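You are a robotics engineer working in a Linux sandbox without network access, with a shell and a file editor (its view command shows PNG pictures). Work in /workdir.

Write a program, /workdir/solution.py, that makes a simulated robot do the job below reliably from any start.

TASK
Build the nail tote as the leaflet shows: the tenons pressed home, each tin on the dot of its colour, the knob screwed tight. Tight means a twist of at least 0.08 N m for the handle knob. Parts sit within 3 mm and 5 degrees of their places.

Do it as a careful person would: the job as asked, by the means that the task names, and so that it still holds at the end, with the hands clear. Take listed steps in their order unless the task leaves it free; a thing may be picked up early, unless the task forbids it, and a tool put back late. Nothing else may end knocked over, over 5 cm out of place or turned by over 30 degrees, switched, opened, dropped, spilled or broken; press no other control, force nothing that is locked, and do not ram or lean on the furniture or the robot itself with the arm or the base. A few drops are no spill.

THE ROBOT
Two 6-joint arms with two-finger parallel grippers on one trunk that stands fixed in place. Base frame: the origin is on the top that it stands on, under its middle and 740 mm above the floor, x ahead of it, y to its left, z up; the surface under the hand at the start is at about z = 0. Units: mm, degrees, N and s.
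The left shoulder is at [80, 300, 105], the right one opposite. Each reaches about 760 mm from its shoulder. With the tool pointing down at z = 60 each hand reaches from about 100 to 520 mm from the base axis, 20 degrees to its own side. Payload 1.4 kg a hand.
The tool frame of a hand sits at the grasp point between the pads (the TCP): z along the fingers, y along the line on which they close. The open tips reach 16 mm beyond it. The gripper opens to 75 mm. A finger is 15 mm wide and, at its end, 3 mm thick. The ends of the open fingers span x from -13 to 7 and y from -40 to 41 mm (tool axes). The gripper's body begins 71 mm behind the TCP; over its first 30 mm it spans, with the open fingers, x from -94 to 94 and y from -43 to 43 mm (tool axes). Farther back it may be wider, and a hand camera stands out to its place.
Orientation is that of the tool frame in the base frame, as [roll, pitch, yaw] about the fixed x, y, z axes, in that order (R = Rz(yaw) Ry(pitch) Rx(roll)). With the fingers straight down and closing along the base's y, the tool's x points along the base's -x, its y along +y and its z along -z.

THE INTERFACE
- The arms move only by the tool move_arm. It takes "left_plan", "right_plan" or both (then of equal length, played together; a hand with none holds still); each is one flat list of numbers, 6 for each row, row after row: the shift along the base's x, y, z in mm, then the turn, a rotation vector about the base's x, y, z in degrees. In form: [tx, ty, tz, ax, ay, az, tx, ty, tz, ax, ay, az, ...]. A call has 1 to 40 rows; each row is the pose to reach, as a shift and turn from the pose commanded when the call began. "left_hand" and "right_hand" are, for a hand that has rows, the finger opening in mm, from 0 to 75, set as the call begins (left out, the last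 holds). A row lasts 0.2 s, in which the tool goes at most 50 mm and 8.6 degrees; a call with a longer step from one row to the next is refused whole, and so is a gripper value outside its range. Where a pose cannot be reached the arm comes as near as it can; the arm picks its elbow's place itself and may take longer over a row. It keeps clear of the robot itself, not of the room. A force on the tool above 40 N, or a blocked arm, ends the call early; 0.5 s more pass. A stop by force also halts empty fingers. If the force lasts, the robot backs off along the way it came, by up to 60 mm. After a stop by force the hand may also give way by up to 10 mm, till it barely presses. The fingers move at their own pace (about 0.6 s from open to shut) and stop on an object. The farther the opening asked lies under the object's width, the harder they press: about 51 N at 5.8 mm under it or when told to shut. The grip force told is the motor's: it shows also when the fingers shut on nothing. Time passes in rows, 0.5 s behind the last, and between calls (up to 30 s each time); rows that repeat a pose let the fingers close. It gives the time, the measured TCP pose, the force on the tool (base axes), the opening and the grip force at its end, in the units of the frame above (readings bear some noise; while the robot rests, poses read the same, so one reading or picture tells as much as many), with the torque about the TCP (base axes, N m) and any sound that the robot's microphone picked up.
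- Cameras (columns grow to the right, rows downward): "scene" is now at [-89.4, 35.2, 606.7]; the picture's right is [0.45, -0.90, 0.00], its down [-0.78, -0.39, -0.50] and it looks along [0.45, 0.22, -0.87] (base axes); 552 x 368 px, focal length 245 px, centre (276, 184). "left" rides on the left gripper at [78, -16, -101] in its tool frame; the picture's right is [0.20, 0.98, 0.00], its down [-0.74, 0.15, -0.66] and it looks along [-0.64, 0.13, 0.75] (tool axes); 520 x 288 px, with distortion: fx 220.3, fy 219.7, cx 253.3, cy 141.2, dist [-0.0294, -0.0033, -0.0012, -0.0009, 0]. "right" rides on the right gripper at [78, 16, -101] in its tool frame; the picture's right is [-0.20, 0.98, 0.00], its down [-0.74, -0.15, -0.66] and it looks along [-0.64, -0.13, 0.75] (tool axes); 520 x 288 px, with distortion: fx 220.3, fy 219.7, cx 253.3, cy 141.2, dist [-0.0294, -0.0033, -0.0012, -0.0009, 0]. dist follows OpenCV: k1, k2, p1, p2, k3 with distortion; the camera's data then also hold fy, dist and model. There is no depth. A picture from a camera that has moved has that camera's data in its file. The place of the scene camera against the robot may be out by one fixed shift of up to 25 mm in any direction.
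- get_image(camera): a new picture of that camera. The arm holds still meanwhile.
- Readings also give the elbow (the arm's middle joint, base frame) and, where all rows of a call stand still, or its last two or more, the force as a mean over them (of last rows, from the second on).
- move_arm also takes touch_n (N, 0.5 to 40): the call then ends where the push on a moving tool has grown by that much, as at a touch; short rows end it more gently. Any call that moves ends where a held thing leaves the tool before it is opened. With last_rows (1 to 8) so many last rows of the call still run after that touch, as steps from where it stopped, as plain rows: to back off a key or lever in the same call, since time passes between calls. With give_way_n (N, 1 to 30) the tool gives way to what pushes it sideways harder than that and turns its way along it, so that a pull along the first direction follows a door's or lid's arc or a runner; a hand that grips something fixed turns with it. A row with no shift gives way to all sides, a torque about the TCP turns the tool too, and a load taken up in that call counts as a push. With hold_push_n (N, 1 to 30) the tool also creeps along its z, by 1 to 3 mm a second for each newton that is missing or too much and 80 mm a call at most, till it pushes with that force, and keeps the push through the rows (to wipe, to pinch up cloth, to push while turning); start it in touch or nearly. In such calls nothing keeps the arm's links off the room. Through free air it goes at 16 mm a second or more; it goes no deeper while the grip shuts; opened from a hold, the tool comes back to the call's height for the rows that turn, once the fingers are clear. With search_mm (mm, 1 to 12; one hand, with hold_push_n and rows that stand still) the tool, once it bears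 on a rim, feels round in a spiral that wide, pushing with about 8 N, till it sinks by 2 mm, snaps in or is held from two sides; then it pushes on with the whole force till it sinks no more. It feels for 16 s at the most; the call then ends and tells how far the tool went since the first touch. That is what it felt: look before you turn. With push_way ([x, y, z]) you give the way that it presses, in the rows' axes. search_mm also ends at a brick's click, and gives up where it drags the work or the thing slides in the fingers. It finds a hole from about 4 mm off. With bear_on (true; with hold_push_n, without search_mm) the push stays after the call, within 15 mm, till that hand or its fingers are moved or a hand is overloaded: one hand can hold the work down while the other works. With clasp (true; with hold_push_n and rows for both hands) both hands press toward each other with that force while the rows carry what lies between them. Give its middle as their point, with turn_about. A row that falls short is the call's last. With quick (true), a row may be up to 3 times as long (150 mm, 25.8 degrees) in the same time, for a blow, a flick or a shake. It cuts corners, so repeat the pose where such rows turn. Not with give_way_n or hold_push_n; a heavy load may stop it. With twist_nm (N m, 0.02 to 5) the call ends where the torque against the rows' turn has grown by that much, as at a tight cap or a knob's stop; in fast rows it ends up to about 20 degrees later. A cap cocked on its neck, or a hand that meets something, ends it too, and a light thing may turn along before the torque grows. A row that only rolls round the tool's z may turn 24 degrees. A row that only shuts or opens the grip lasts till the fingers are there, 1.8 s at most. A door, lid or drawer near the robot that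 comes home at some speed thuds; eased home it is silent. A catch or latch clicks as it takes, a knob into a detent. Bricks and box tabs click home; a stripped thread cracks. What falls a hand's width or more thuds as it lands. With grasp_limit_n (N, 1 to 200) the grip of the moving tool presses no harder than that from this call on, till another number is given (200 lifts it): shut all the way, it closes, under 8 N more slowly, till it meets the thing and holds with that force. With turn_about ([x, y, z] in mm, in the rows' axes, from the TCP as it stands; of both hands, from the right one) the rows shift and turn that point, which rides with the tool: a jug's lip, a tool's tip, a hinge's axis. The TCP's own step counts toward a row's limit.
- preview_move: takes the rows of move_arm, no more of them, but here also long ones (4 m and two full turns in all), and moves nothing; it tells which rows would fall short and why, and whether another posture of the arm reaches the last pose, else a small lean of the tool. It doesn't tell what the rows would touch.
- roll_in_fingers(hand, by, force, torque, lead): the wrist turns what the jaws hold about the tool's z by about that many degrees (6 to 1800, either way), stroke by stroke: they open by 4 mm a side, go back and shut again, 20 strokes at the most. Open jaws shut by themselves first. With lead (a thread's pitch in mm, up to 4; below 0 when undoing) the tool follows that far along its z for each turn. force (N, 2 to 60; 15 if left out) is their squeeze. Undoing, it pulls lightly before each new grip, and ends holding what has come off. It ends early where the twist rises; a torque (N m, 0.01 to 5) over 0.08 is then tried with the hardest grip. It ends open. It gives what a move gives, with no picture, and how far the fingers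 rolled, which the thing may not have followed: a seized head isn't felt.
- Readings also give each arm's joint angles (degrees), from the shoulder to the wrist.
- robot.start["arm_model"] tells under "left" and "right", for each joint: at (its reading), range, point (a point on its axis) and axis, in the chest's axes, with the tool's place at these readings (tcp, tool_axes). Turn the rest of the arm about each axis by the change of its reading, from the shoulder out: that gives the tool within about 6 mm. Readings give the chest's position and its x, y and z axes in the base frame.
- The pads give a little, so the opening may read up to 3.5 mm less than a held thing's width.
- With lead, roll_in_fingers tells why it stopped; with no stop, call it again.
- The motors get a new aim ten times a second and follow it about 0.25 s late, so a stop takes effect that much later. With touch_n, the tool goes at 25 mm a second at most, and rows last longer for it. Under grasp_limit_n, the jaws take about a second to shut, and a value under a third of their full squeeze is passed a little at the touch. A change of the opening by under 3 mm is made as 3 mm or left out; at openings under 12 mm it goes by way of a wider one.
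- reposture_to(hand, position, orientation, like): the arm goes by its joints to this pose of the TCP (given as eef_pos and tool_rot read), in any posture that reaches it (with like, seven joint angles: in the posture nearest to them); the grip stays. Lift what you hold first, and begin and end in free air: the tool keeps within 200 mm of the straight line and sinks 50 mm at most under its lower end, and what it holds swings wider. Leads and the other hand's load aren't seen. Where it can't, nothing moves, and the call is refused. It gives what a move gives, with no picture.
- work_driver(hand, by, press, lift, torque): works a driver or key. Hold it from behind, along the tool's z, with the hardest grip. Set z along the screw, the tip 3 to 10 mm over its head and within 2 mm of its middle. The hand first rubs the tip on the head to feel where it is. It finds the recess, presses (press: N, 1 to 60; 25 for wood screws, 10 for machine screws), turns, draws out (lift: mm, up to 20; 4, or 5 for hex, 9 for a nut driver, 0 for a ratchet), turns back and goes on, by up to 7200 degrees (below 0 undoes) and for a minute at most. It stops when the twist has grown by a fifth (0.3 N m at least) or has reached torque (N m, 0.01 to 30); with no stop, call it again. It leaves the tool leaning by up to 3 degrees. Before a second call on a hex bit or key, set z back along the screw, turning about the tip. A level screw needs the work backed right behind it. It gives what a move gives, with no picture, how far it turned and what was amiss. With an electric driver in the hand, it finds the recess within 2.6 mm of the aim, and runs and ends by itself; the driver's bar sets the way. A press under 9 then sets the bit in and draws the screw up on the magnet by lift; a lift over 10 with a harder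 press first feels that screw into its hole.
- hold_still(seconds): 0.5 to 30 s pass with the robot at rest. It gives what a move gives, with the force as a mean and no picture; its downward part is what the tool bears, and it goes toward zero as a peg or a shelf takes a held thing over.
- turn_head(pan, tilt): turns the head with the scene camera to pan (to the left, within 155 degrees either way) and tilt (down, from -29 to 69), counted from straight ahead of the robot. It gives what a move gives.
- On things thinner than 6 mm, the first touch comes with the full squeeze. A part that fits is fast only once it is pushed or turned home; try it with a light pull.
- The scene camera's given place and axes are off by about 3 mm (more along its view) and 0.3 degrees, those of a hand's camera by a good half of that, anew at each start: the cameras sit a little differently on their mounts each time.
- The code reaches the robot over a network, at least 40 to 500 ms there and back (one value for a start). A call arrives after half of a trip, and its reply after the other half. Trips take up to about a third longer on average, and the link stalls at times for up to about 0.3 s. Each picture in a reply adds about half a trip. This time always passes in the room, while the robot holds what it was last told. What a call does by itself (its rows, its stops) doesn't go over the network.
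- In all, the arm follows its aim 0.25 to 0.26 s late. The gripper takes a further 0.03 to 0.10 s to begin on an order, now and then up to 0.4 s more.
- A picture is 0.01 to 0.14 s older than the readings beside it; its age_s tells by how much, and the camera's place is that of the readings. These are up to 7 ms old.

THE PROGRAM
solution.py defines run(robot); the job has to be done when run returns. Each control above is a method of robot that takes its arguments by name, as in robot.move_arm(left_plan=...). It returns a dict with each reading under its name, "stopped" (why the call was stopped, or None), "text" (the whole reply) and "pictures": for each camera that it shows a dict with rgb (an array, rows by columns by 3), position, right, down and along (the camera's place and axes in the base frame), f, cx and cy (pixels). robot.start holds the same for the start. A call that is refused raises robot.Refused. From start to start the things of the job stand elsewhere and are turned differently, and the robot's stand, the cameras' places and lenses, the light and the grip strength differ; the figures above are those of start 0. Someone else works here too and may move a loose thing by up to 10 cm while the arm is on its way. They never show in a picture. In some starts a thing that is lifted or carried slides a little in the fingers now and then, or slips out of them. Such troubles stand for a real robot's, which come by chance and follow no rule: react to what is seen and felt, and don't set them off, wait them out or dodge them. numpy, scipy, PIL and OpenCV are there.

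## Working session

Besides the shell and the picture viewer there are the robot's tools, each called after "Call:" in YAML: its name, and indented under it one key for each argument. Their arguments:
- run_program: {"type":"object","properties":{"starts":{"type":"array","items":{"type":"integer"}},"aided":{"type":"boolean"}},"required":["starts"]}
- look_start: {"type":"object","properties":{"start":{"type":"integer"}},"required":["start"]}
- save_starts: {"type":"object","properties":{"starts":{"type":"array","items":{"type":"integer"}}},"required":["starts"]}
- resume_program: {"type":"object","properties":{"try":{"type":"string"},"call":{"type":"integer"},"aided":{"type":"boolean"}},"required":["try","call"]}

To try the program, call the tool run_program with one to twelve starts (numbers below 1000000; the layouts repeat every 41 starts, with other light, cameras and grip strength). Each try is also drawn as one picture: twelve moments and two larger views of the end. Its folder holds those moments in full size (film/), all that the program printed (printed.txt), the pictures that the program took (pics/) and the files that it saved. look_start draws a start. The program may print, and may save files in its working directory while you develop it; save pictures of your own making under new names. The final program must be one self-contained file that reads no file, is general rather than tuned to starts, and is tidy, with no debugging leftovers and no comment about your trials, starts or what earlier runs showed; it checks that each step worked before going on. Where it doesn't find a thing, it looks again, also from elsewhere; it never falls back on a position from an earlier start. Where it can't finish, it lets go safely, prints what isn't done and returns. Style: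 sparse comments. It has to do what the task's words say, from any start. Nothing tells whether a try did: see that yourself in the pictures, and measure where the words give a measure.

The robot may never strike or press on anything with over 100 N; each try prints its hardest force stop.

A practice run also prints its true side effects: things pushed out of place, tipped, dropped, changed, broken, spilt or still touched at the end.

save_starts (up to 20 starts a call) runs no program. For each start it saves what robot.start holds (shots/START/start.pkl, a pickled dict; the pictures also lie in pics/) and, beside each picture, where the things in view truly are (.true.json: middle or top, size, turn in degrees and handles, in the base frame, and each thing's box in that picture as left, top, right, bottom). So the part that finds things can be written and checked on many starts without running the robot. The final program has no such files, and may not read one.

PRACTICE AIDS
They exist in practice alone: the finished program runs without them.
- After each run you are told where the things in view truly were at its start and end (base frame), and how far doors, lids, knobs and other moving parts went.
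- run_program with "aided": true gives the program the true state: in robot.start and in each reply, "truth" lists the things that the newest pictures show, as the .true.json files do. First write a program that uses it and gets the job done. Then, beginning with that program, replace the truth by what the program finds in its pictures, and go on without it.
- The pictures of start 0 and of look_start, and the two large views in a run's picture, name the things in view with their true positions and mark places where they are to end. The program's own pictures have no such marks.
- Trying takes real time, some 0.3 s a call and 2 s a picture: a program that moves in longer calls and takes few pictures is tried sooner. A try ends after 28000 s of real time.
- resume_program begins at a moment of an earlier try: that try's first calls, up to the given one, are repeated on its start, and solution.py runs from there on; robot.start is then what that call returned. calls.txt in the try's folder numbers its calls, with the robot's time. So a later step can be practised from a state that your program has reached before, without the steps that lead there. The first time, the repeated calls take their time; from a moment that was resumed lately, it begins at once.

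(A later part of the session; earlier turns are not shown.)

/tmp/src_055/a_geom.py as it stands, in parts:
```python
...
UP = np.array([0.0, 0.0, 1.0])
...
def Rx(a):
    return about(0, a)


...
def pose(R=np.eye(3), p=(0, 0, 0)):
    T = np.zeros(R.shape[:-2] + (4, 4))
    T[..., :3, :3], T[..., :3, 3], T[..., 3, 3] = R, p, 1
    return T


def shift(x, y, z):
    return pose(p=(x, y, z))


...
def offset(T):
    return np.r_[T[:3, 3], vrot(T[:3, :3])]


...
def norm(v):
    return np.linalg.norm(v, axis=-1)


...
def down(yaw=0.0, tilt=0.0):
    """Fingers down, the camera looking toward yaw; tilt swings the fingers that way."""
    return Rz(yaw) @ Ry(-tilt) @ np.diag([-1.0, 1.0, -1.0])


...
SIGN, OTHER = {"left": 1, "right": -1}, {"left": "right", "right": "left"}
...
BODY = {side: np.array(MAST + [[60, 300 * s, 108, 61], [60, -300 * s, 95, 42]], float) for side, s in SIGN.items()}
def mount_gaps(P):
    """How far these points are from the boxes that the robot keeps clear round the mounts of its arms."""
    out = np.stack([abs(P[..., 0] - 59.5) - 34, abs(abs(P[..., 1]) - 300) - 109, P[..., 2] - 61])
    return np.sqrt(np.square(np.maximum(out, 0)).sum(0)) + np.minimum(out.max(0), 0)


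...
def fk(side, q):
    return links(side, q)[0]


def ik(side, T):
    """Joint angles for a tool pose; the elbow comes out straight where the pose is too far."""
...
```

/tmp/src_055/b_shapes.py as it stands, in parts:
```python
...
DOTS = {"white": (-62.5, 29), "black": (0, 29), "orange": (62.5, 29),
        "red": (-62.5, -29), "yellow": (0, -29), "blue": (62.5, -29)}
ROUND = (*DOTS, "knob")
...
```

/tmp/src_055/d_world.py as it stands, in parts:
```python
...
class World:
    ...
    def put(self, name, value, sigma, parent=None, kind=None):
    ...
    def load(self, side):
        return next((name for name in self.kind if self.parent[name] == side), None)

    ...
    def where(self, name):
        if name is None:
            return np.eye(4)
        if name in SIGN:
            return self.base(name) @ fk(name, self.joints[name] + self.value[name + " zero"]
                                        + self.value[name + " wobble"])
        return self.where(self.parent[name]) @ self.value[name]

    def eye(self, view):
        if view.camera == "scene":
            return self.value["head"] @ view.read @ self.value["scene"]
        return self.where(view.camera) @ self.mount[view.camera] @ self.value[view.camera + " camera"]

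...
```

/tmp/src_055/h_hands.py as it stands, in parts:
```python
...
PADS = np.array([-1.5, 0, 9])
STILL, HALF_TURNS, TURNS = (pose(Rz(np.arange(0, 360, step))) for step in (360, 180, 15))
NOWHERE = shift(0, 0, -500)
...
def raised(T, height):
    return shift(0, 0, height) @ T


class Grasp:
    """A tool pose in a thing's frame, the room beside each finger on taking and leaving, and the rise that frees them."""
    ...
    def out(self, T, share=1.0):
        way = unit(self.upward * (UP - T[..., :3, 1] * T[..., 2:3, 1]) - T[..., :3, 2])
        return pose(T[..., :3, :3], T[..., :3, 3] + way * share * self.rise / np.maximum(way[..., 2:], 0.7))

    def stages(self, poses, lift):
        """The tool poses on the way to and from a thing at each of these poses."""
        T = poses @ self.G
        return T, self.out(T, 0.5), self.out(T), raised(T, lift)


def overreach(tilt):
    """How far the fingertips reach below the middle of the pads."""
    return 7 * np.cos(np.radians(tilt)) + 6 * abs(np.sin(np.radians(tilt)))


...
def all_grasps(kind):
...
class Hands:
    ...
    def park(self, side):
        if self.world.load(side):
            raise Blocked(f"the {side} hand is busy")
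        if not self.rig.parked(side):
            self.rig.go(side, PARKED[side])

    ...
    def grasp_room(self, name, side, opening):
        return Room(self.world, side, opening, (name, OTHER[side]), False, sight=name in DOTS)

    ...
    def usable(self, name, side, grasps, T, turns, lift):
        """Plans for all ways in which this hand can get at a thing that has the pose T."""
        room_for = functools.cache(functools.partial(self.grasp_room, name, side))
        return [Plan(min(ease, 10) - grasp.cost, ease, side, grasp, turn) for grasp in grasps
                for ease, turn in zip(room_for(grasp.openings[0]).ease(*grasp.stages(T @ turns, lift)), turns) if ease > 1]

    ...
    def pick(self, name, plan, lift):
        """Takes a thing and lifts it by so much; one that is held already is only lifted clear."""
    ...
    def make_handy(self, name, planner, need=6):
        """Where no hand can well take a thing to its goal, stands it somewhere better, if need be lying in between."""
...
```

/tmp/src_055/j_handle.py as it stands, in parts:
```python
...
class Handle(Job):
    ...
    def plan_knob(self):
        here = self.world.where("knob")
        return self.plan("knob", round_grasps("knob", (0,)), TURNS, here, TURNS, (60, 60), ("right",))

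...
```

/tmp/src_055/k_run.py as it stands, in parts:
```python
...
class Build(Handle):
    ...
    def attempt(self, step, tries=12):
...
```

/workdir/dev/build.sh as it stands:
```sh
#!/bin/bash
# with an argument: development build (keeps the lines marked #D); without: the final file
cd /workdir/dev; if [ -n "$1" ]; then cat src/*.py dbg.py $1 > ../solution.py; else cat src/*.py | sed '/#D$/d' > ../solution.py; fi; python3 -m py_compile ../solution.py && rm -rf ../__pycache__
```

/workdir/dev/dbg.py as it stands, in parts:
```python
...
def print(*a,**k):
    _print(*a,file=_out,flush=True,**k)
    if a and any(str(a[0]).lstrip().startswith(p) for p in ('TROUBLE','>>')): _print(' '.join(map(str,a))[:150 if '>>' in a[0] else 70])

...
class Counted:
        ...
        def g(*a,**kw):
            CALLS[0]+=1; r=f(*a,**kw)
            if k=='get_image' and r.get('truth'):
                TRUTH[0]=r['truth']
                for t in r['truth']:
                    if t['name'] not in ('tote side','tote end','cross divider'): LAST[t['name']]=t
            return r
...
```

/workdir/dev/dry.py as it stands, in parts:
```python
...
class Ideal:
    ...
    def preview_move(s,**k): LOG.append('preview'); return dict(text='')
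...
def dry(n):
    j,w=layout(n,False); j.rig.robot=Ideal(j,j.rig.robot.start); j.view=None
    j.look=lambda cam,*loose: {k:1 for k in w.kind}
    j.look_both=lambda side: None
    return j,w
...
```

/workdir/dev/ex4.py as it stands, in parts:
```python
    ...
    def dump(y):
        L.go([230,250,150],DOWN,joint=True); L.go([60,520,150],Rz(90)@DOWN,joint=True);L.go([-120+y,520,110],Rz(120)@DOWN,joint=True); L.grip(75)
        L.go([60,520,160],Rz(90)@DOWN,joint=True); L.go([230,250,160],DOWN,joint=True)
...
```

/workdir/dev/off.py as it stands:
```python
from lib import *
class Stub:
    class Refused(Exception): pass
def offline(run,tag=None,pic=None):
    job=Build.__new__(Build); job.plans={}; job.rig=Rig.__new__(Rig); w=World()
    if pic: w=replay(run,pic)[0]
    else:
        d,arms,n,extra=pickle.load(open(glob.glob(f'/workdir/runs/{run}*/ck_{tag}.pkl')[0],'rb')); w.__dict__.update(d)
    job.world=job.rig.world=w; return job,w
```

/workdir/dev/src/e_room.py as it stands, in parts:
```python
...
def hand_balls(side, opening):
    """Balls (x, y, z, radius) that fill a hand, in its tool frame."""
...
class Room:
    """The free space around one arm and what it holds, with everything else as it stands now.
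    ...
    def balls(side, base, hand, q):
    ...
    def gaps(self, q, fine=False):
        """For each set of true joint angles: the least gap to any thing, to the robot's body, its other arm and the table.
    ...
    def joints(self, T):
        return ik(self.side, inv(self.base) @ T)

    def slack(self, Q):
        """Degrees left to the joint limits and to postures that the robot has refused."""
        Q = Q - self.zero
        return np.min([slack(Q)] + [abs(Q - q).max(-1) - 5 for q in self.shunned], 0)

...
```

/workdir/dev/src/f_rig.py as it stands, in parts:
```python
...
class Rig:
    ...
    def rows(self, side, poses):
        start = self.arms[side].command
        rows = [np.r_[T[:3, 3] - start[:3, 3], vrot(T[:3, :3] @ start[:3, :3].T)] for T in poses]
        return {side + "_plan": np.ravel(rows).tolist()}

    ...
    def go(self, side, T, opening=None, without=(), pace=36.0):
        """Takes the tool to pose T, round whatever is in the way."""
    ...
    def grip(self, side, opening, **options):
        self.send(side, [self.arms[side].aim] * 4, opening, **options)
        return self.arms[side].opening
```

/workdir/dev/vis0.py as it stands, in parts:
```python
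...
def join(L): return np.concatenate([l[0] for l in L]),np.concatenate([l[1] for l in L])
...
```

```bash
cd /workdir/dev; export OMP_NUM_THREADS=1; cat > q75.py <<'E'
from dry import *
for n in range(30):
    j,w=dry(n); j.park('left'); j.park('right'); out=[]
    for name in ROUND:
        p=w.where(name)[:3,3]
        if p[0]<170:
            e={side:max([q.ease for q in j.usable(name,side,all_grasps(w.kind[name]),w.where(name),TURNS,65)]+[0]) for side in SIGN}
            if max(e.values())<19: out.append('%s (%.0f,%.0f) L%.0f R%.0f'%(name,*p[:2],*e.values()))
    if out: print(n,out,flush=True)
E
timeout 500 python3 q75.py
```

```text
0 ['black (86,-154) L15 R13', 'yellow (91,168) L10 R12']
2 ['red (87,1) L18 R19']
10 ['knob (108,155) L17 R14']
11 ['red (165,-297) L14 R10']
12 ['blue (138,-185) L19 R17']
15 ['knob (11,190) L8 R2']
17 ['white (101,-181) L13 R8']
19 ['yellow (12,-95) L12 R18']
23 ['yellow (89,155) L13 R16']
25 ['yellow (160,348) L14 R0', 'knob (38,172) L6 R4']
26 ['white (127,182) L13 R18']
28 ['orange (153,-266) L15 R9']
29 ['black (87,-158) L14 R12']
```

```bash
cd /workdir/dev; cat > ex27.py <<'E'
@guarded
def run(robot):
    job=Build(Counted(robot)); w=job.world
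    job.attempt(job.get_bearings)
    print('>> base',offset(w.value['left base'])[:3],offset(w.value['right base'])[:3],'knob',w.where('knob')[:2,3],'ease %.1f'%job.plan_knob().ease)
    def step():
        job.make_handy('knob',job.plan_knob); p=job.plan_knob()
        print('>> handy',w.where('knob')[:2,3],'ease %.1f'%p.ease)
        job.pick('knob',p,60)
    job.attempt(step,5)
    print('>> DONE',job.rig.reply['clock'])
E
./build.sh ex27.py
```

```text
(no output)
```

Call:
run_program:
  starts: [97,138,179,220,107,148,189,66]
  aided: true

```text
start 97: the program ran to its end; ended at 107 s after 39 calls; force stops 0; side effects: none; picture: runs/056_start97/film.png
truly, at the start (base frame, mm): tote floor middle [250.0, 284.0, 7.0], turned 0.0 degrees; long divider middle [435.0, 240.0, 24.0], turned -90.0 degrees; tote side middle [475.0, 240.0, 24.0], turned -90.0 degrees; tote side middle [515.0, 240.0, 24.0], turned -90.0 degrees; red nail tin middle [316.0, 128.0, 29.0], turned -157.0 degrees; yellow nail tin middle [452.0, 45.0, 29.0], turned 73.0 degrees; blue nail tin middle [378.0, -95.0, 29.0], turned -174.0 degrees; white nail tin middle [74.0, 66.0, 29.0], turned 57.0 degrees; black nail tin middle [237.0, 120.0, 29.0], turned 49.0 degrees; orange nail tin middle [292.0, 31.0, 29.0], turned -64.0 degrees; handle rod middle [459.0, 490.0, 22.0], turned 0.0 degrees; cross divider middle [310.0, 447.0, 30.0], turned -90.0 degrees; cross divider middle [310.0, 489.0, 30.0], turned -90.0 degrees; tote end middle [310.0, 531.0, 87.0], turned -90.0 degrees; tote end middle [310.0, 573.0, 87.0], turned -90.0 degrees; handle knob middle [11.0, 190.0, 11.0], turned -61.0 degrees
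truly, at the end (base frame, mm): tote floor middle [250.0, 284.0, 7.0], turned 0.0 degrees; long divider middle [435.0, 240.0, 24.0], turned -90.0 degrees; tote side middle [475.0, 240.0, 24.0], turned -90.0 degrees; tote side middle [515.0, 240.0, 24.0], turned -90.0 degrees; red nail tin middle [316.0, 128.0, 29.0], turned -157.0 degrees; yellow nail tin middle [452.0, 45.0, 29.0], turned 73.0 degrees; blue nail tin middle [378.0, -95.0, 29.0], turned -174.0 degrees; white nail tin middle [74.0, 66.0, 29.0], turned 57.0 degrees; black nail tin middle [237.0, 120.0, 29.0], turned 49.0 degrees; orange nail tin middle [292.0, 31.0, 29.0], turned -64.0 degrees; handle rod middle [459.0, 490.0, 22.0], turned 0.0 degrees; cross divider middle [310.0, 447.0, 30.0], turned -90.0 degrees; cross divider middle [310.0, 489.0, 30.0], turned -90.0 degrees; tote end middle [310.0, 531.0, 87.0], turned -90.0 degrees; tote end middle [310.0, 573.0, 87.0], turned -90.0 degrees; handle knob middle [11.0, 190.0, 11.0], turned -61.0 degrees
>> base [-4.   5.5  0.3] [6.5 5.6 0.7] knob [ 12.  198.7] ease -7.7
  TROUBLE the left arm cannot stand there 23 [('step', 2916), ('make_h
  TROUBLE the left arm cannot stand there 24 [('step', 2916), ('make_h
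  TROUBLE the left arm cannot stand there 25 [('step', 2916), ('make_h
  TROUBLE the left arm cannot stand there 26 [('step', 2916), ('make_h
  TROUBLE the left arm cannot stand there 27 [('step', 2916), ('make_h
CRASH Blocked('the left arm cannot stand there') [('pick', 2021), ('take', 1984), ('go', 1844), ('go', 1188)]

start 138: the simulator could not run this start; take another

start 179: the simulator could not run this start; take another

start 220: the simulator could not run this start; take another

start 107: the program ran to its end; ended at 119 s after 74 calls; force stops 0; side effects: nt knob is still touched; picture: runs/056_start107/film.png
truly, at the start (base frame, mm): tote floor middle [310.0, 270.0, 7.0], turned -90.0 degrees; long divider middle [435.0, 240.0, 24.0], turned -90.0 degrees; tote side middle [475.0, 240.0, 24.0], turned -90.0 degrees; tote side middle [515.0, 240.0, 24.0], turned -90.0 degrees; red nail tin middle [466.0, 75.0, 29.0], turned -117.0 degrees; yellow nail tin middle [160.0, 348.0, 29.0], turned -38.0 degrees; blue nail tin middle [272.0, 68.0, 29.0], turned -162.0 degrees; white nail tin middle [359.0, 75.0, 29.0], turned -41.0 degrees; black nail tin middle [351.0, -89.0, 29.0], turned 75.0 degrees; orange nail tin middle [142.0, 153.0, 29.0], turned -140.0 degrees; handle rod middle [459.0, 490.0, 22.0], turned 0.0 degrees; cross divider middle [310.0, 447.0, 30.0], turned -90.0 degrees; cross divider middle [310.0, 489.0, 30.0], turned -90.0 degrees; tote end middle [310.0, 531.0, 87.0], turned -90.0 degrees; tote end middle [310.0, 573.0, 87.0], turned -90.0 degrees; handle knob middle [38.0, 172.0, 11.0], turned 54.0 degrees
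truly, at the end (base frame, mm): tote floor middle [310.0, 270.0, 7.0], turned -90.0 degrees; long divider middle [435.0, 240.0, 24.0], turned -90.0 degrees; tote side middle [475.0, 240.0, 24.0], turned -90.0 degrees; tote side middle [515.0, 240.0, 24.0], turned -90.0 degrees; red nail tin middle [466.0, 75.0, 29.0], turned -117.0 degrees; yellow nail tin middle [160.0, 348.0, 29.0], turned -38.0 degrees; blue nail tin middle [272.0, 68.0, 29.0], turned -162.0 degrees; white nail tin middle [359.0, 75.0, 29.0], turned -41.0 degrees; black nail tin middle [351.0, -89.0, 29.0], turned 75.0 degrees; orange nail tin middle [142.0, 153.0, 29.0], turned -140.0 degrees; handle rod middle [459.0, 490.0, 22.0], turned 0.0 degrees; cross divider middle [310.0, 447.0, 30.0], turned -90.0 degrees; cross divider middle [310.0, 489.0, 30.0], turned -90.0 degrees; tote end middle [310.0, 531.0, 87.0], turned -90.0 degrees; tote end middle [310.0, 573.0, 87.0], turned -90.0 degrees; handle knob middle [237.0, -138.0, 72.0], turned 37.0 degrees
>> base [-20.5  -4.7  -0.9] [  9.4 -10.3   0.1] knob [ 37.6 163. ] ease 4.8
  TROUBLE the right arm would meet the robot 24 [('step', 2916), ('mak
>> handy [ 240.9 -146.1] ease 19.9
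>> DONE 119.3

start 148: the program ran to its end; ended at 137 s after 72 calls; force stops 0; side effects: none; picture: runs/056_start148/film.png
truly, at the start (base frame, mm): tote floor middle [310.0, 270.0, 7.0], turned -90.0 degrees; long divider middle [435.0, 240.0, 24.0], turned -90.0 degrees; tote side middle [475.0, 240.0, 24.0], turned -90.0 degrees; tote side middle [515.0, 240.0, 24.0], turned -90.0 degrees; red nail tin middle [466.0, 75.0, 29.0], turned -117.0 degrees; yellow nail tin middle [160.0, 348.0, 29.0], turned -38.0 degrees; blue nail tin middle [272.0, 68.0, 29.0], turned -162.0 degrees; white nail tin middle [359.0, 75.0, 29.0], turned -41.0 degrees; black nail tin middle [351.0, -89.0, 29.0], turned 75.0 degrees; orange nail tin middle [142.0, 153.0, 29.0], turned -140.0 degrees; handle rod middle [459.0, 490.0, 22.0], turned 0.0 degrees; cross divider middle [310.0, 447.0, 30.0], turned -90.0 degrees; cross divider middle [310.0, 489.0, 30.0], turned -90.0 degrees; tote end middle [310.0, 531.0, 87.0], turned -90.0 degrees; tote end middle [310.0, 573.0, 87.0], turned -90.0 degrees; handle knob middle [38.0, 172.0, 11.0], turned 54.0 degrees
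truly, at the end (base frame, mm): tote floor middle [310.0, 270.0, 7.0], turned -90.0 degrees; long divider middle [435.0, 240.0, 24.0], turned -90.0 degrees; tote side middle [475.0, 240.0, 24.0], turned -90.0 degrees; tote side middle [515.0, 240.0, 24.0], turned -90.0 degrees; red nail tin middle [466.0, 75.0, 29.0], turned -117.0 degrees; yellow nail tin middle [160.0, 348.0, 29.0], turned -38.0 degrees; blue nail tin middle [272.0, 68.0, 29.0], turned -162.0 degrees; white nail tin middle [359.0, 75.0, 29.0], turned -41.0 degrees; black nail tin middle [351.0, -89.0, 29.0], turned 75.0 degrees; orange nail tin middle [142.0, 153.0, 29.0], turned -140.0 degrees; handle rod middle [459.0, 490.0, 22.0], turned 0.0 degrees; cross divider middle [310.0, 447.0, 30.0], turned -90.0 degrees; cross divider middle [310.0, 489.0, 30.0], turned -90.0 degrees; tote end middle [310.0, 531.0, 87.0], turned -90.0 degrees; tote end middle [310.0, 573.0, 87.0], turned -90.0 degrees; handle knob middle [38.0, 172.0, 11.0], turned 54.0 degrees
>> base [-24.1  10.4  -0.9] [0.1 6.6 0.4] knob [ 30.9 178.7] ease 5.0
  TROUBLE the right arm would meet the robot 24 [('step', 2916), ('mak
  TROUBLE the right arm would meet the robot 27 [('step', 2916), ('mak
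  TROUBLE the right arm would meet the robot 27 [('recover', 2698), ('
  TROUBLE the right arm would meet the robot 30 [('step', 2916), ('mak
  TROUBLE the right arm would meet the robot 33 [('step', 2916), ('mak
CRASH Blocked('the right arm would meet the robot') [('settle', 1270), ('send', 2859), ('send', 1069), ('vet', 1110)]

start 189: the program ran to its end; ended at 118 s after 71 calls; force stops 0; side effects: none; picture: runs/056_start189/film.png
truly, at the start (base frame, mm): tote floor middle [310.0, 270.0, 7.0], turned -90.0 degrees; long divider middle [435.0, 240.0, 24.0], turned -90.0 degrees; tote side middle [475.0, 240.0, 24.0], turned -90.0 degrees; tote side middle [515.0, 240.0, 24.0], turned -90.0 degrees; red nail tin middle [466.0, 75.0, 29.0], turned -117.0 degrees; yellow nail tin middle [160.0, 348.0, 29.0], turned -38.0 degrees; blue nail tin middle [272.0, 68.0, 29.0], turned -162.0 degrees; white nail tin middle [359.0, 75.0, 29.0], turned -41.0 degrees; black nail tin middle [351.0, -89.0, 29.0], turned 75.0 degrees; orange nail tin middle [142.0, 153.0, 29.0], turned -140.0 degrees; handle rod middle [459.0, 490.0, 22.0], turned 0.0 degrees; cross divider middle [310.0, 447.0, 30.0], turned -90.0 degrees; cross divider middle [310.0, 489.0, 30.0], turned -90.0 degrees; tote end middle [310.0, 531.0, 87.0], turned -90.0 degrees; tote end middle [310.0, 573.0, 87.0], turned -90.0 degrees; handle knob middle [38.0, 172.0, 11.0], turned 54.0 degrees
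truly, at the end (base frame, mm): tote floor middle [310.0, 270.0, 7.0], turned -90.0 degrees; long divider middle [435.0, 240.0, 24.0], turned -90.0 degrees; tote side middle [475.0, 240.0, 24.0], turned -90.0 degrees; tote side middle [515.0, 240.0, 24.0], turned -90.0 degrees; red nail tin middle [466.0, 75.0, 29.0], turned -117.0 degrees; yellow nail tin middle [160.0, 348.0, 29.0], turned -38.0 degrees; blue nail tin middle [272.0, 68.0, 29.0], turned -162.0 degrees; white nail tin middle [359.0, 75.0, 29.0], turned -41.0 degrees; black nail tin middle [351.0, -89.0, 29.0], turned 75.0 degrees; orange nail tin middle [142.0, 153.0, 29.0], turned -140.0 degrees; handle rod middle [459.0, 490.0, 22.0], turned 0.0 degrees; cross divider middle [310.0, 447.0, 30.0], turned -90.0 degrees; cross divider middle [310.0, 489.0, 30.0], turned -90.0 degrees; tote end middle [310.0, 531.0, 87.0], turned -90.0 degrees; tote end middle [310.0, 573.0, 87.0], turned -90.0 degrees; handle knob middle [38.0, 172.0, 11.0], turned 54.0 degrees
>> base [-15.   12.   -0.2] [15.2  5.3  0.5] knob [ 43.4 179.3] ease 4.6
  TROUBLE the right arm cannot stand there 23 [('step', 2916), ('make_
  TROUBLE the right arm would meet the robot 26 [('step', 2916), ('mak
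  TROUBLE the right arm would meet the robot 29 [('step', 2916), ('mak
  TROUBLE the right arm cannot stand there 30 [('step', 2916), ('make_
  TROUBLE the right arm would meet the robot 33 [('step', 2916), ('mak
CRASH Blocked('the right arm would meet the robot') [('follow', 1159), ('send', 2859), ('send', 1069), ('vet', 1110)]

start 66: the program ran to its end; ended at 61 s after 36 calls; force stops 0; side effects: none; picture: runs/056_start66/film.png
truly, at the start (base frame, mm): tote floor middle [310.0, 270.0, 7.0], turned -90.0 degrees; long divider middle [435.0, 240.0, 24.0], turned -90.0 degrees; tote side middle [475.0, 240.0, 24.0], turned -90.0 degrees; tote side middle [515.0, 240.0, 24.0], turned -90.0 degrees; red nail tin middle [466.0, 75.0, 29.0], turned -117.0 degrees; yellow nail tin middle [160.0, 348.0, 29.0], turned -38.0 degrees; blue nail tin middle [272.0, 68.0, 29.0], turned -162.0 degrees; white nail tin middle [359.0, 75.0, 29.0], turned -41.0 degrees; black nail tin middle [351.0, -89.0, 29.0], turned 75.0 degrees; orange nail tin middle [142.0, 153.0, 29.0], turned -140.0 degrees; handle rod middle [459.0, 490.0, 22.0], turned 0.0 degrees; cross divider middle [310.0, 447.0, 30.0], turned -90.0 degrees; cross divider middle [310.0, 489.0, 30.0], turned -90.0 degrees; tote end middle [310.0, 531.0, 87.0], turned -90.0 degrees; tote end middle [308.0, 573.0, 87.0], turned -90.0 degrees; handle knob middle [38.0, 172.0, 11.0], turned 54.0 degrees
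truly, at the end (base frame, mm): tote floor middle [310.0, 270.0, 7.0], turned -90.0 degrees; long divider middle [435.0, 240.0, 24.0], turned -90.0 degrees; tote side middle [475.0, 240.0, 24.0], turned -90.0 degrees; tote side middle [515.0, 240.0, 24.0], turned -90.0 degrees; red nail tin middle [466.0, 75.0, 29.0], turned -117.0 degrees; yellow nail tin middle [160.0, 348.0, 29.0], turned -38.0 degrees; blue nail tin middle [272.0, 68.0, 29.0], turned -162.0 degrees; white nail tin middle [359.0, 75.0, 29.0], turned -41.0 degrees; black nail tin middle [351.0, -89.0, 29.0], turned 75.0 degrees; orange nail tin middle [142.0, 153.0, 29.0], turned -140.0 degrees; handle rod middle [459.0, 490.0, 22.0], turned 0.0 degrees; cross divider middle [310.0, 447.0, 30.0], turned -90.0 degrees; cross divider middle [310.0, 489.0, 30.0], turned -90.0 degrees; tote end middle [310.0, 531.0, 87.0], turned -90.0 degrees; tote end middle [308.0, 573.0, 87.0], turned -90.0 degrees; handle knob middle [38.0, 172.0, 11.0], turned 54.0 degrees
>> base [-24.4  -3.5  -0.5] [ 0.1 -9.8 -0.2] knob [ 32.3 163.3] ease 4.6
  TROUBLE the right arm would meet the robot 25 [('step', 2916), ('mak
  TROUBLE the right arm would meet the robot 25 [('recover', 2698), ('
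  TROUBLE the right arm would meet the robot 25 [('recover', 2698), ('
  TROUBLE the right arm would meet the robot 25 [('recover', 2698), ('
  TROUBLE the right arm would meet the robot 25 [('recover', 2698), ('
CRASH Blocked('the right arm would meet the robot') [('follow', 1159), ('send', 2859), ('send', 1069), ('vet', 1110)]
```

```bash
cd /workdir/runs; for s in 148 189 66 97; do echo "== $s"; grep -v "^  see\|grip" 056_start$s/log.txt | grep -v "^ *File\|^    \|Traceback" | cut -c1-230 | head -14; done; cd ../dev; sed -n 1,40p q8.py; ls ex2*.py; cat ex24.py | head -50
```

```text
== 148
>> base [-24.1  10.4  -0.9] [0.1 6.6 0.4] knob [ 30.9 178.7] ease 5.0
  aside knob right 5.1 [ -1.5   0.   19.    0.  180.    0. ] [ 240. -160.    0.    0.    0.   30.]
  retrace right 8
  !! preview right hand would fall short: row 8 (row 8: the arm would meet the robot's body; short by 18.0 mm and 3.0 degrees; another posture of the arm reaches the last pose)
  TROUBLE the right arm would meet the robot 24 [('step', 2916), ('make_handy', 2107), ('move_aside', 2092), ('pick', 2021)]
  aside knob right 5.3 [ -5.8   0.   19.1   0.  150.    0. ] [ 240. -140.    0.    0.    0.   45.]
  !! preview right hand would fall short: row 1, 2 (row 1: the arm would meet the robot's body; short by 3.0 mm and 3.0 degrees; no clear posture reaches the last pose from here; it does with the tool turned by [-
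  TROUBLE the right arm would meet the robot 27 [('step', 2916), ('make_handy', 2107), ('move_aside', 2092), ('pick', 2021)]
  !! preview right hand would fall short: row 1, 2, 3 (row 1: the arm would meet the robot's body; short by 31.0 mm and 4.0 degrees; another posture of the arm reaches the last pose)
  retrace right 11
  !! preview right hand would fall short: row 1 (row 1: the arm would meet the robot's body; short by 18.0 mm and 4.0 degrees; another posture of the arm reaches the last pose)
  TROUBLE the right arm would meet the robot 27 [('recover', 2698), ('free_hands', 2693), ('park', 1834), ('go', 1197)]
  aside knob right 2.6 [ -5.7  -0.8  19.1  -9.8 149.7   2.6] [ 240. -160.    0.    0.    0.   60.]
  !! preview right hand would fall short: row 3, 4, 5, 6 (row 3: the arm would meet the robot's body; short by 6.0 mm and 0.0 degrees; no clear posture reaches the last pose from here; it does with the tool turned
== 189
>> base [-15.   12.   -0.2] [15.2  5.3  0.5] knob [ 43.4 179.3] ease 4.6
  aside knob right 5.2 [ -1.5   0.   19.    0.  180.    0. ] [ 240. -160.    0.    0.    0.   45.]
  !! preview right hand would fall short: row 20, 21 (row 20: the arm would meet the robot's body; short by 12.0 mm and 1.0 degrees; another posture of the arm reaches the last pose)
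  TROUBLE the right arm cannot stand there 23 [('step', 2916), ('make_handy', 2107), ('move_aside', 2092), ('pick', 2021)]
  aside knob right 5.6 [ -5.8   0.   19.1   0.  150.    0. ] [ 240. -160.    0.    0.    0.   75.]
  !! preview right hand would fall short: row 1, 2 (row 1: the arm would meet the robot's body; short by 4.0 mm and 4.0 degrees; no clear posture reaches the last pose from here; it does with the tool turned by [-
  TROUBLE the right arm would meet the robot 26 [('step', 2916), ('make_handy', 2107), ('move_aside', 2092), ('pick', 2021)]
  aside knob right 3.1 [ -5.7  -0.8  19.1  -9.8 149.7   2.6] [ 240. -140.    0.    0.    0.   60.]
  !! preview right hand would fall short: row 3, 4, 5 (row 3: the arm would meet the robot's body; short by 5.0 mm and 0.0 degrees; no clear posture reaches the last pose from here; it does with the tool turned by
  TROUBLE the right arm would meet the robot 29 [('step', 2916), ('make_handy', 2107), ('move_aside', 2092), ('pick', 2021)]
  aside knob right 2.4 [ -5.8   0.   19.1   0.  150.    0. ] [ 240. -140.    0.    0.    0.   60.]
  !! preview right hand would fall short: row 32 (row 32: the arm would meet the robot's body; short by 18.0 mm and 2.0 degrees; another posture of the arm reaches the last pose)
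  TROUBLE the right arm cannot stand there 30 [('step', 2916), ('make_handy', 2107), ('move_aside', 2092), ('pick', 2021)]
  aside knob right 1.3 [ -5.8   0.   19.1   0.  150.    0. ] [ 240. -140.    0.    0.    0.   60.]
== 66
>> base [-24.4  -3.5  -0.5] [ 0.1 -9.8 -0.2] knob [ 32.3 163.3] ease 4.6
  aside knob right 5.4 [ -1.5   0.   19.    0.  180.    0. ] [ 240. -160.    0.    0.    0.   45.]
  !! preview right hand would fall short: row 1, 2 (row 1: the arm would meet the robot's body; short by 11.0 mm and 3.0 degrees; no clear posture reaches the last pose from here; it does with the tool turned by [
  TROUBLE the right arm would meet the robot 25 [('step', 2916), ('make_handy', 2107), ('move_aside', 2092), ('pick', 2021)]
  !! preview right hand would fall short: row 1 (row 1: the arm would meet the robot's body; short by 13.0 mm and 2.0 degrees; another posture of the arm reaches the last pose)
  retrace right 11
  !! preview right hand would fall short: row 1, 2, 9, 10, 11, 12 (row 1: the arm would meet the robot's body; short by 10.0 mm and 2.0 degrees; another posture of the arm reaches the last pose)
  TROUBLE the right arm would meet the robot 25 [('recover', 2698), ('free_hands', 2693), ('park', 1834), ('go', 1199)]
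  !! preview right hand would fall short: row 1, 2, 3, 4, 5, 6, 7, 8, 9, 10, 11, 12, 13, 14, 15, 16, 17, 18, 19, 20, 21, 22, 23, 24 (row 1: the arm would meet the robot's body; short by 34.0 mm and 6.0 degrees; an
  retrace right 11
  !! preview right hand would fall short: row 1, 2, 9, 10, 11, 12 (row 1: the arm would meet the robot's body; short by 10.0 mm and 2.0 degrees; another posture of the arm reaches the last pose)
  TROUBLE the right arm would meet the robot 25 [('recover', 2698), ('free_hands', 2693), ('park', 1834), ('go', 1199)]
  !! preview right hand would fall short: row 1, 2, 3, 4, 5, 6, 7, 8, 9, 10, 11, 12, 13, 14, 15, 16, 17, 18, 19, 20, 21, 22, 23, 24 (row 1: the arm would meet the robot's body; short by 34.0 mm and 6.0 degrees; an
  retrace right 11
== 97
>> base [-4.   5.5  0.3] [6.5 5.6 0.7] knob [ 12.  198.7] ease -7.7
  aside knob left 4.6 [   0.9    0.    20.4    0.  -165.     0. ] [ 240. -160.    0.    0.   -0.  180.]
  !! preview left hand would fall short: row 14, 15 (row 14: the arm would meet the robot's body; short by 10.0 mm and 5.0 degrees; no clear posture reaches the last pose from here)
  TROUBLE the left arm cannot stand there 23 [('step', 2916), ('make_handy', 2107), ('move_aside', 2092), ('pick', 2021)]
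  aside knob left 2.9 [   0.1    0.    20.1   11.1 -169.7    1. ] [ 240. -160.    0.    0.    0.   45.]
  !! preview left hand would fall short: row 13, 14, 15 (row 13: the arm would meet the robot's body; short by 5.0 mm and 4.0 degrees; no clear posture reaches the last pose from here)
  TROUBLE the left arm cannot stand there 24 [('step', 2916), ('make_handy', 2107), ('move_aside', 2092), ('pick', 2021)]
  aside knob left 1.6 [   5.     0.    19.4    0.  -160.     0. ] [ 240. -160.    0.    0.   -0.  180.]
  !! preview left hand would fall short: row 15, 16 (row 15: the arm would meet the robot's body; short by 4.0 mm and 2.0 degrees; no clear posture reaches the last pose from here; it does with the tool turned by 
  TROUBLE the left arm cannot stand there 25 [('step', 2916), ('make_handy', 2107), ('move_aside', 2092), ('pick', 2021)]
  aside knob left 1.8 [   6.2    0.8   18.9    9.8 -149.7    2.6] [ 240. -160.    0.    0.    0.   45.]
  !! preview left hand would fall short: row 19, 20 (row 19: the arm would meet the robot's body; short by 4.0 mm and 2.0 degrees; no clear posture reaches the last pose from here; it does with the tool turned by 
  TROUBLE the left arm cannot stand there 26 [('step', 2916), ('make_handy', 2107), ('move_aside', 2092), ('pick', 2021)]
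  aside knob left 1.1 [ -1.5   0.   19.    0.  180.    0. ] [ 240. -120.    0.    0.    0.   45.]
from off import *
import sys
class R: pass
def layout(n,built=True):
    r=R(); r.start=pickle.load(open(f'../shots/{n}/start.pkl','rb')); j=Build(r); w=j.world
    for s in SIGN: j.rig.view(s,r.start['pictures'][s],False)
    tr={t['name']:t for f in glob.glob(f'../shots/{n}/pics/*.true.json') for t in json.load(open(f))['things']}
    s=[1]*6
    for k,t in tr.items():
        c=np.array(t['centre'])
        if k=='tote floor': w.put('floor',pose(Rz(t['yaw']),c+[0,0,7]),s,kind='floor')
        elif k=='long divider':
            w.put('racks',shift(c[0],c[1],0),s)
            for m,T in RACKED.items(): w.put(m,T,s,'racks',m.split()[0])
        elif k.endswith('nail tin'): w.put(k.split()[0],pose(p=c-[0,0,29]),s,kind='tin')
        elif k=='handle knob': w.put('knob',pose(p=c-[0,0,11]),s,kind='knob')
    for k in DOTS:
        if k not in w.kind: w.put(k,shift(250,-200,0),s,kind='tin')
    if built:
        place=j.work_place()
        for k in j.in_the_way(place): w.value[k]=next(j.free_spots(k,place,0))[0]
        w.value['floor']=place
    return j,w
def show(p): return '%s%4.1f/%2.0f'%(p.side and p.side[0],p.ease,np.degrees(np.arccos(-p.grasp.G[2,2])) if p.grasp else 0)
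if __name__=='__main__':
  for n in map(int,sys.argv[1:]):
    j,w=layout(n); out='%2d K%s F%s'%(n,w.value['racks'][:2,3],w.value['floor'][:2,3]); t0=time.time()
    for k in SEATS:
        p=j.plan_panel(k); out+=' '+show(p) if p.ease<7 else ''; w.put(k,SEATS[k],[1]*6,'floor')
    out+=' |'
    for k in DOTS:
        out+=' '+k[:3]+' '+show(j.plan_tin(k)); w.put(k,shift(*DOTS[k],0),[1]*6,'floor')
    p=j.plan("rod", rod_grasps((-36, 180), (-25, 180)), LEANS, w.where("floor") @ shift(ROD_HALFWAY, 0, ROD_Z), LEANS, (40, 0), ("left",))
    print(out,'| rod',show(p),'knob',show(j.plan_knob()),'%.0fs'%(time.time()-t0))
ex2.py
ex20.py
ex21.py
ex22.py
ex23.py
ex24.py
ex25.py
ex26.py
ex27.py
@guarded
def run(robot):
    rig = Rig(robot); out=[]; rig.anchor(); w=rig.world
    for s in SIGN: rig.view(s, robot.start['pictures'][s], False)
    for s in SIGN: rig.go(s,PARKED[s],opening=50)
    def rows(side, Ts):
        S = rig.arms[side].command
        return [float(v) for T in Ts for v in np.r_[T[:3, 3] - S[:3, 3], vrot(T[:3, :3] @ S[:3, :3].T)]]
    for side,yaw,tilt in (('right',105,42),('left',200,0)):
      for op in (0,75):
        rig.go(side,pose(down(-20*SIGN[side],10),[260,160*SIGN[side],150]),opening=op); rig.grip(side,op)
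        for x in range(-60,141,20):
          for y in range(130,211,10):
            st=np.array([pose(down(yaw,tilt),[x,y,z]) for z in np.linspace(130,5,6)]); Q=ik(side,st)
            if slack(Q).min()<0: continue
            q0=rig.arms[side].aim; qm=q0.copy(); qm[0]=Q[0,0]; qm[5]=Q[0,5]+25*np.sign(Q[0,5])
            mid=[fk(side,q0+(qm-q0)*t) for t in np.linspace(0,1,5)[1:]]+[fk(side,qm+(Q[0]-qm)*t) for t in (.3,.6)]
            try: r=robot.preview_move(**{side+'_plan':rows(side,mid+list(st))})
            except robot.Refused as e: print('ref',str(e)[:100]); continue
            out.append((side,op,x,y,r['text']))
      rig.go(side,PARKED[side])
    pickle.dump(out,open('prev.pkl','wb')); print('>>',side,len(out))
```

```bash
cd /workdir/dev; grep -n "knob" src/b_shapes.py | cut -c1-220; cat > ex28.py <<'E'
@guarded
def run(robot):
    job=Build(Counted(robot)); w=job.world; rig=job.rig
    job.attempt(job.get_bearings)
    for n in DOTS: w.put(n,NOWHERE,np.zeros(6))
    here=w.where('knob'); out=[]; C=[]
    for side in SIGN:
        room=job.grasp_room('knob',side,40)
        for tilt in (0,15,30,45,60,-15,-30,-45):
          for lean in (0,15,-15,30,-30):
            R=down(0,tilt)@Rx(lean); g=Grasp(R,UP*(overreach(tilt)+4+abs(lean)/4)-R@PADS,28,(6,6),30)
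            st=np.array(g.stages(here@TURNS,65)); Q=room.joints(st)
            for i in range(24):
                G=room.gaps(Q[:,i],True).min(1); s=room.slack(Q[:,i]).min()
                if s>1 and G[1]>-9: C.append((G[1],side,tilt,lean,i*15,Q[:,i]-room.zero,s))
    C.sort(key=lambda c:-c[0]); print('>> n',len(C),[round(c[0],1) for c in C[:5]])
    for side in SIGN:
      rig.go(side,pose(down(-40*SIGN[side],10),[260,130*SIGN[side],160]),opening=40); rig.grip(side,40)
      for gap,sd,tilt,lean,yaw,Q,s in [c for c in C if c[1]==side][:260]:
        q0=rig.arms[side].aim; T=fk(side,Q[0]); qa=ik(side,raised(T,90))
        P=[fk(side,q0+(qa-q0)*t) for t in np.linspace(0,1,7)[1:]]+[fk(side,Q[k]) for k in (3,2,1,0)]
        P+=[shift(*(r*np.array(d)))@T for r in (4,8,12) for d in ((1,0,0),(0,1,0),(-1,0,0),(0,-1,0),(0,0,-1))]+[T]
        try: r=robot.preview_move(**rig.rows(side,P))
        except robot.Refused as e: print('ref',str(e)[:100]); continue
        out.append((gap,side,tilt,lean,yaw,Q,s,ik(side,np.array(P)),r['text']))
      job.park(side)
    pickle.dump(out,open('prev.pkl','wb')); print('>>',len(out))
E
./build.sh ex28.py
```

```text
131:# The tote's own frame lies in the middle of the floor's top face, with x toward the knob.
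136:ROUND = (*DOTS, "knob")
148:    "knob": Lathe([(0, 0), (14, 0), (14, 12), (13.2, 15), (11.4, 17.6), (8.4, 19.9), (4.5, 21.4), (0, 22)]),
157:         "knob": [np.eye(4), pose(Ry(90), [-8, 0, 14]), pose(Rx(180), [0, 0, 22])],
```

Call:
run_program:
  starts: [97,148]
  aided: true

```text
start 97: the program ran to its end; ended at 84 s after 104 calls; force stops 0; side effects: none; picture: runs/057_start97/film.png
truly, at the start (base frame, mm): tote floor middle [250.0, 284.0, 7.0], turned 0.0 degrees; long divider middle [435.0, 240.0, 24.0], turned -90.0 degrees; tote side middle [475.0, 240.0, 24.0], turned -90.0 degrees; tote side middle [515.0, 240.0, 24.0], turned -90.0 degrees; red nail tin middle [316.0, 128.0, 29.0], turned -157.0 degrees; yellow nail tin middle [452.0, 45.0, 29.0], turned 73.0 degrees; blue nail tin middle [378.0, -95.0, 29.0], turned -174.0 degrees; white nail tin middle [74.0, 66.0, 29.0], turned 57.0 degrees; black nail tin middle [237.0, 120.0, 29.0], turned 49.0 degrees; orange nail tin middle [292.0, 31.0, 29.0], turned -64.0 degrees; handle rod middle [459.0, 490.0, 22.0], turned 0.0 degrees; cross divider middle [310.0, 447.0, 30.0], turned -90.0 degrees; cross divider middle [310.0, 489.0, 30.0], turned -90.0 degrees; tote end middle [310.0, 531.0, 87.0], turned -90.0 degrees; tote end middle [310.0, 573.0, 87.0], turned -90.0 degrees; handle knob middle [11.0, 190.0, 11.0], turned -61.0 degrees
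truly, at the end (base frame, mm): tote floor middle [250.0, 284.0, 7.0], turned 0.0 degrees; long divider middle [435.0, 240.0, 24.0], turned -90.0 degrees; tote side middle [475.0, 240.0, 24.0], turned -90.0 degrees; tote side middle [515.0, 240.0, 24.0], turned -90.0 degrees; red nail tin middle [316.0, 128.0, 29.0], turned -157.0 degrees; yellow nail tin middle [452.0, 45.0, 29.0], turned 73.0 degrees; blue nail tin middle [378.0, -95.0, 29.0], turned -174.0 degrees; white nail tin middle [74.0, 66.0, 29.0], turned 57.0 degrees; black nail tin middle [237.0, 120.0, 29.0], turned 49.0 degrees; orange nail tin middle [292.0, 31.0, 29.0], turned -64.0 degrees; handle rod middle [459.0, 490.0, 22.0], turned 0.0 degrees; cross divider middle [310.0, 447.0, 30.0], turned -90.0 degrees; cross divider middle [310.0, 489.0, 30.0], turned -90.0 degrees; tote end middle [310.0, 531.0, 87.0], turned -90.0 degrees; tote end middle [310.0, 573.0, 87.0], turned -90.0 degrees; handle knob middle [11.0, 190.0, 11.0], turned -61.0 degrees
>> n 78 [np.float64(11.0), np.float64(7.0), np.float64(6.7), np.float64(6.0), np.float64(6.0)]
>> 78

start 148: the program ran to its end; ended at 78 s after 77 calls; force stops 0; side effects: none; picture: runs/057_start148/film.png
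truly, at the start (base frame, mm): tote floor middle [310.0, 270.0, 7.0], turned -90.0 degrees; long divider middle [435.0, 240.0, 24.0], turned -90.0 degrees; tote side middle [475.0, 240.0, 24.0], turned -90.0 degrees; tote side middle [515.0, 240.0, 24.0], turned -90.0 degrees; red nail tin middle [466.0, 75.0, 29.0], turned -117.0 degrees; yellow nail tin middle [160.0, 348.0, 29.0], turned -38.0 degrees; blue nail tin middle [272.0, 68.0, 29.0], turned -162.0 degrees; white nail tin middle [359.0, 75.0, 29.0], turned -41.0 degrees; black nail tin middle [351.0, -89.0, 29.0], turned 75.0 degrees; orange nail tin middle [142.0, 153.0, 29.0], turned -140.0 degrees; handle rod middle [459.0, 490.0, 22.0], turned 0.0 degrees; cross divider middle [310.0, 447.0, 30.0], turned -90.0 degrees; cross divider middle [310.0, 489.0, 30.0], turned -90.0 degrees; tote end middle [310.0, 531.0, 87.0], turned -90.0 degrees; tote end middle [310.0, 573.0, 87.0], turned -90.0 degrees; handle knob middle [38.0, 172.0, 11.0], turned 54.0 degrees
truly, at the end (base frame, mm): tote floor middle [310.0, 270.0, 7.0], turned -90.0 degrees; long divider middle [435.0, 240.0, 24.0], turned -90.0 degrees; tote side middle [475.0, 240.0, 24.0], turned -90.0 degrees; tote side middle [515.0, 240.0, 24.0], turned -90.0 degrees; red nail tin middle [466.0, 75.0, 29.0], turned -117.0 degrees; yellow nail tin middle [160.0, 348.0, 29.0], turned -38.0 degrees; blue nail tin middle [272.0, 68.0, 29.0], turned -162.0 degrees; white nail tin middle [359.0, 75.0, 29.0], turned -41.0 degrees; black nail tin middle [351.0, -89.0, 29.0], turned 75.0 degrees; orange nail tin middle [142.0, 153.0, 29.0], turned -140.0 degrees; handle rod middle [459.0, 490.0, 22.0], turned 0.0 degrees; cross divider middle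 [310.0, 447.0, 30.0], turned -90.0 degrees; cross divider middle [310.0, 489.0, 30.0], turned -90.0 degrees; tote end middle [310.0, 531.0, 87.0], turned -90.0 degrees; tote end middle [310.0, 573.0, 87.0], turned -90.0 degrees; handle knob middle [38.0, 172.0, 11.0], turned 54.0 degrees
>> n 53 [np.float64(5.9), np.float64(5.7), np.float64(5.4), np.float64(3.8), np.float64(2.1)]
>> 53
```

```bash
cd /workdir/dev; cat > q76.py <<'E'
import lib,sys,pickle,re
from lib import *
np.set_printoptions(precision=0,suppress=True,linewidth=200)
def parts(side,q,op=40):
    pts,rad=Room.balls(side,np.eye(4),hand_balls(side,op),q); body=BODY[side]
    G=np.c_[norm(pts[:,None]-body[:,:3])-body[:,3],mount_gaps(pts)]-rad[:,None]
    nh=len(pts)-12
    def lab(i): return 'fin' if i<64 else 'body' if i<114 else 'motor' if i<116 else 'cam' if i<nh else 'L%d'%(i-nh)
    o=[]
    for nm,sl in (('mast',slice(0,12)),('own',slice(12,13)),('oth',slice(13,14)),('box',slice(14,15))):
        g=G[:,sl].min(1); o.append('%s %3.0f %-5s'%(nm,g.min(),lab(g.argmin())))
    return ' '.join(o)
if __name__=='__main__':
 for d in sys.argv[2:]:
  out=pickle.load(open('/workdir/runs/%s/prev.pkl'%d,'rb')); print(d); L=[]
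  for gap,side,tilt,lean,yaw,Q,s,P,text in out:
    m=re.search(r"fall short: row ([\d, ]+)",text); rows=[int(r) for r in re.findall(r'\d+',m[1])] if m else []
    st=''.join('X' if k+1 in rows else '.' for k in range(26))
    L.append((st[6:].count('X')-gap/100,'%s t%3d l%3d y%3d g%3.0f s%2.0f %s %s %s %s %s | %s'%(side[0],tilt,lean,yaw,gap,s,st[:6],st[6:10],st[10:15],st[15:20],st[20:25],parts(side,Q[0]))))
  for _,l in sorted(L)[:int(sys.argv[1])]: print(l)
E
python3 q76.py 16 057_start97 057_start148
```

```text
057_start97
r t  0 l 15 y210 g -2 s11 ...... .... ..... ..... ..... | mast  -2 L5    own 113 L1    oth  57 cam   box   9 fin  
r t  0 l 30 y210 g -3 s10 ...... .... ..... ..... ..... | mast  -3 L3    own 110 L1    oth  69 fin   box   8 fin  
r t 30 l-30 y 30 g -6 s30 ...... .... ..... ..... ..... | mast  -6 L3    own 109 L1    oth  53 fin   box   1 fin  
r t 15 l 15 y210 g 11 s 8 ...... .... ..... X.... X.... | mast  26 L5    own 115 L1    oth  43 body  box  11 fin  
l t  0 l 30 y225 g -1 s 4 .....X .... ..... ..... XX... | mast   9 L11   own  10 cam   oth 264 L11   box  -1 fin  
l t  0 l 15 y210 g  4 s 9 ...... .... ..... X.... XX... | mast  18 L11   own   6 cam   oth 308 L11   box   4 fin  
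r t 15 l 30 y210 g  6 s11 ...... .... ..... XX... XX... | mast  32 L4    own 111 L1    oth  55 fin   box   6 fin  
r t 30 l-15 y 45 g -1 s23 ...... .... .X... XX... XX... | mast   3 L4    own 111 L1    oth  42 fin   box  -1 fin  
r t 15 l 30 y195 g  4 s26 ...... .... .X... XX... XX..X | mast  12 L3    own 110 L1    oth  59 fin   box   4 fin  
r t 15 l-30 y 15 g  3 s27 ...... .... ..... XX..X XX..X | mast  13 L3    own 110 L1    oth  45 fin   box   3 fin  
r t 15 l-30 y 30 g  2 s26 ...... .... ..... XX..X XX..X | mast  30 L3    own 111 L1    oth  33 fin   box   2 fin  
r t 30 l 15 y120 g -8 s23 ...... .... XX... XX... XX... | mast  -6 L4    own 112 L1    oth  45 fin   box  -2 fin  
r t 15 l-15 y 30 g  3 s17 ...... .... X...X XX..X XX..X | mast  22 L5    own 114 L1    oth  20 fin   box   3 fin  
r t 30 l-30 y 45 g -4 s29 ...... ...X XX... XX... XX... | mast  12 L3    own 110 L1    oth  48 fin   box  -4 fin  
r t 60 l 30 y150 g -7 s39 ...... ...X XX... XX... XXX.. | mast  -1 L2    own 109 L1    oth  68 fin   box  -7 fin  
r t 15 l-30 y  0 g -8 s25 ...... .... XX..X XX..X XX..X | mast  -3 L3    own 110 L1    oth  55 fin   box   2 fin  
057_start148
r t 30 l-30 y 45 g  2 s31 ...... .... ..... .X... .X... | mast  13 cam   own 108 L1    oth  60 fin   box   2 fin  
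r t 30 l-30 y 30 g -0 s32 ...... .... ..... ..... XX... | mast  13 L2    own 108 L1    oth  63 fin   box  -0 fin  
r t 30 l  0 y 60 g  6 s21 ...... .... .X... .X... .X... | mast  10 L4    own 112 L1    oth  43 fin   box   6 fin  
r t 30 l-15 y 60 g  5 s26 ...... .... .X... .X... .X... | mast  13 cam   own 110 L1    oth  49 fin   box   5 fin  
r t 30 l-15 y 45 g  4 s26 ...... .... ..... X.... XX... | mast  16 L3    own 110 L1    oth  48 fin   box   4 fin  
r t  0 l  0 y210 g  6 s 6 ...... .... ..... XX... XX... | mast   6 L5    own 116 L1    oth  47 cam   box   6 fin  
r t 30 l  0 y 45 g  2 s19 ...... .... ..... XX... XX... | mast   5 L5    own 113 L1    oth  36 fin   box   6 fin  
r t  0 l 15 y210 g  1 s 4 ...... .... ..... XX... XX... | mast  16 L4    own 112 L1    oth  64 fin   box   2 fin  
r t  0 l 30 y210 g -2 s 4 ...... .... ..... XX... XX... | mast  13 L3    own 108 L1    oth  73 fin   box  -2 fin  
r t 30 l-15 y 30 g  0 s25 ...... .... XX... XX... XX... | mast   7 L3    own 110 L1    oth  48 fin   box   0 fin  
r t 30 l-30 y 15 g -6 s31 ...... .... .X... XX... XXX.. | mast  -4 L2    own 108 L1    oth  66 fin   box  -2 fin  
r t 15 l-30 y 45 g -5 s26 ...... .... XX..X XX..X XX..X | mast  28 cam   own 111 L1    oth  39 fin   box  -5 fin  
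r t 30 l-15 y 15 g -4 s22 ...... ...X XX.XX XX..X XX..X | mast   3 L4    own 111 L1    oth  50 fin   box  -4 fin  
r t  0 l 30 y195 g -5 s21 ...... ...X XX..X XX..X XXX.X | mast  -5 L3    own 109 L1    oth  72 fin   box  -4 fin  
r t 15 l-30 y 30 g -5 s28 ...... ...X XX.XX XX..X XX..X | mast  46 L3    own 109 L1    oth  49 fin   box  -5 fin  
r t 30 l  0 y 30 g -3 s15 ...... ...X XXXXX XX..X XX..X | mast  -1 L5    own 114 L1    oth  32 fin   box  -0 fin  
```

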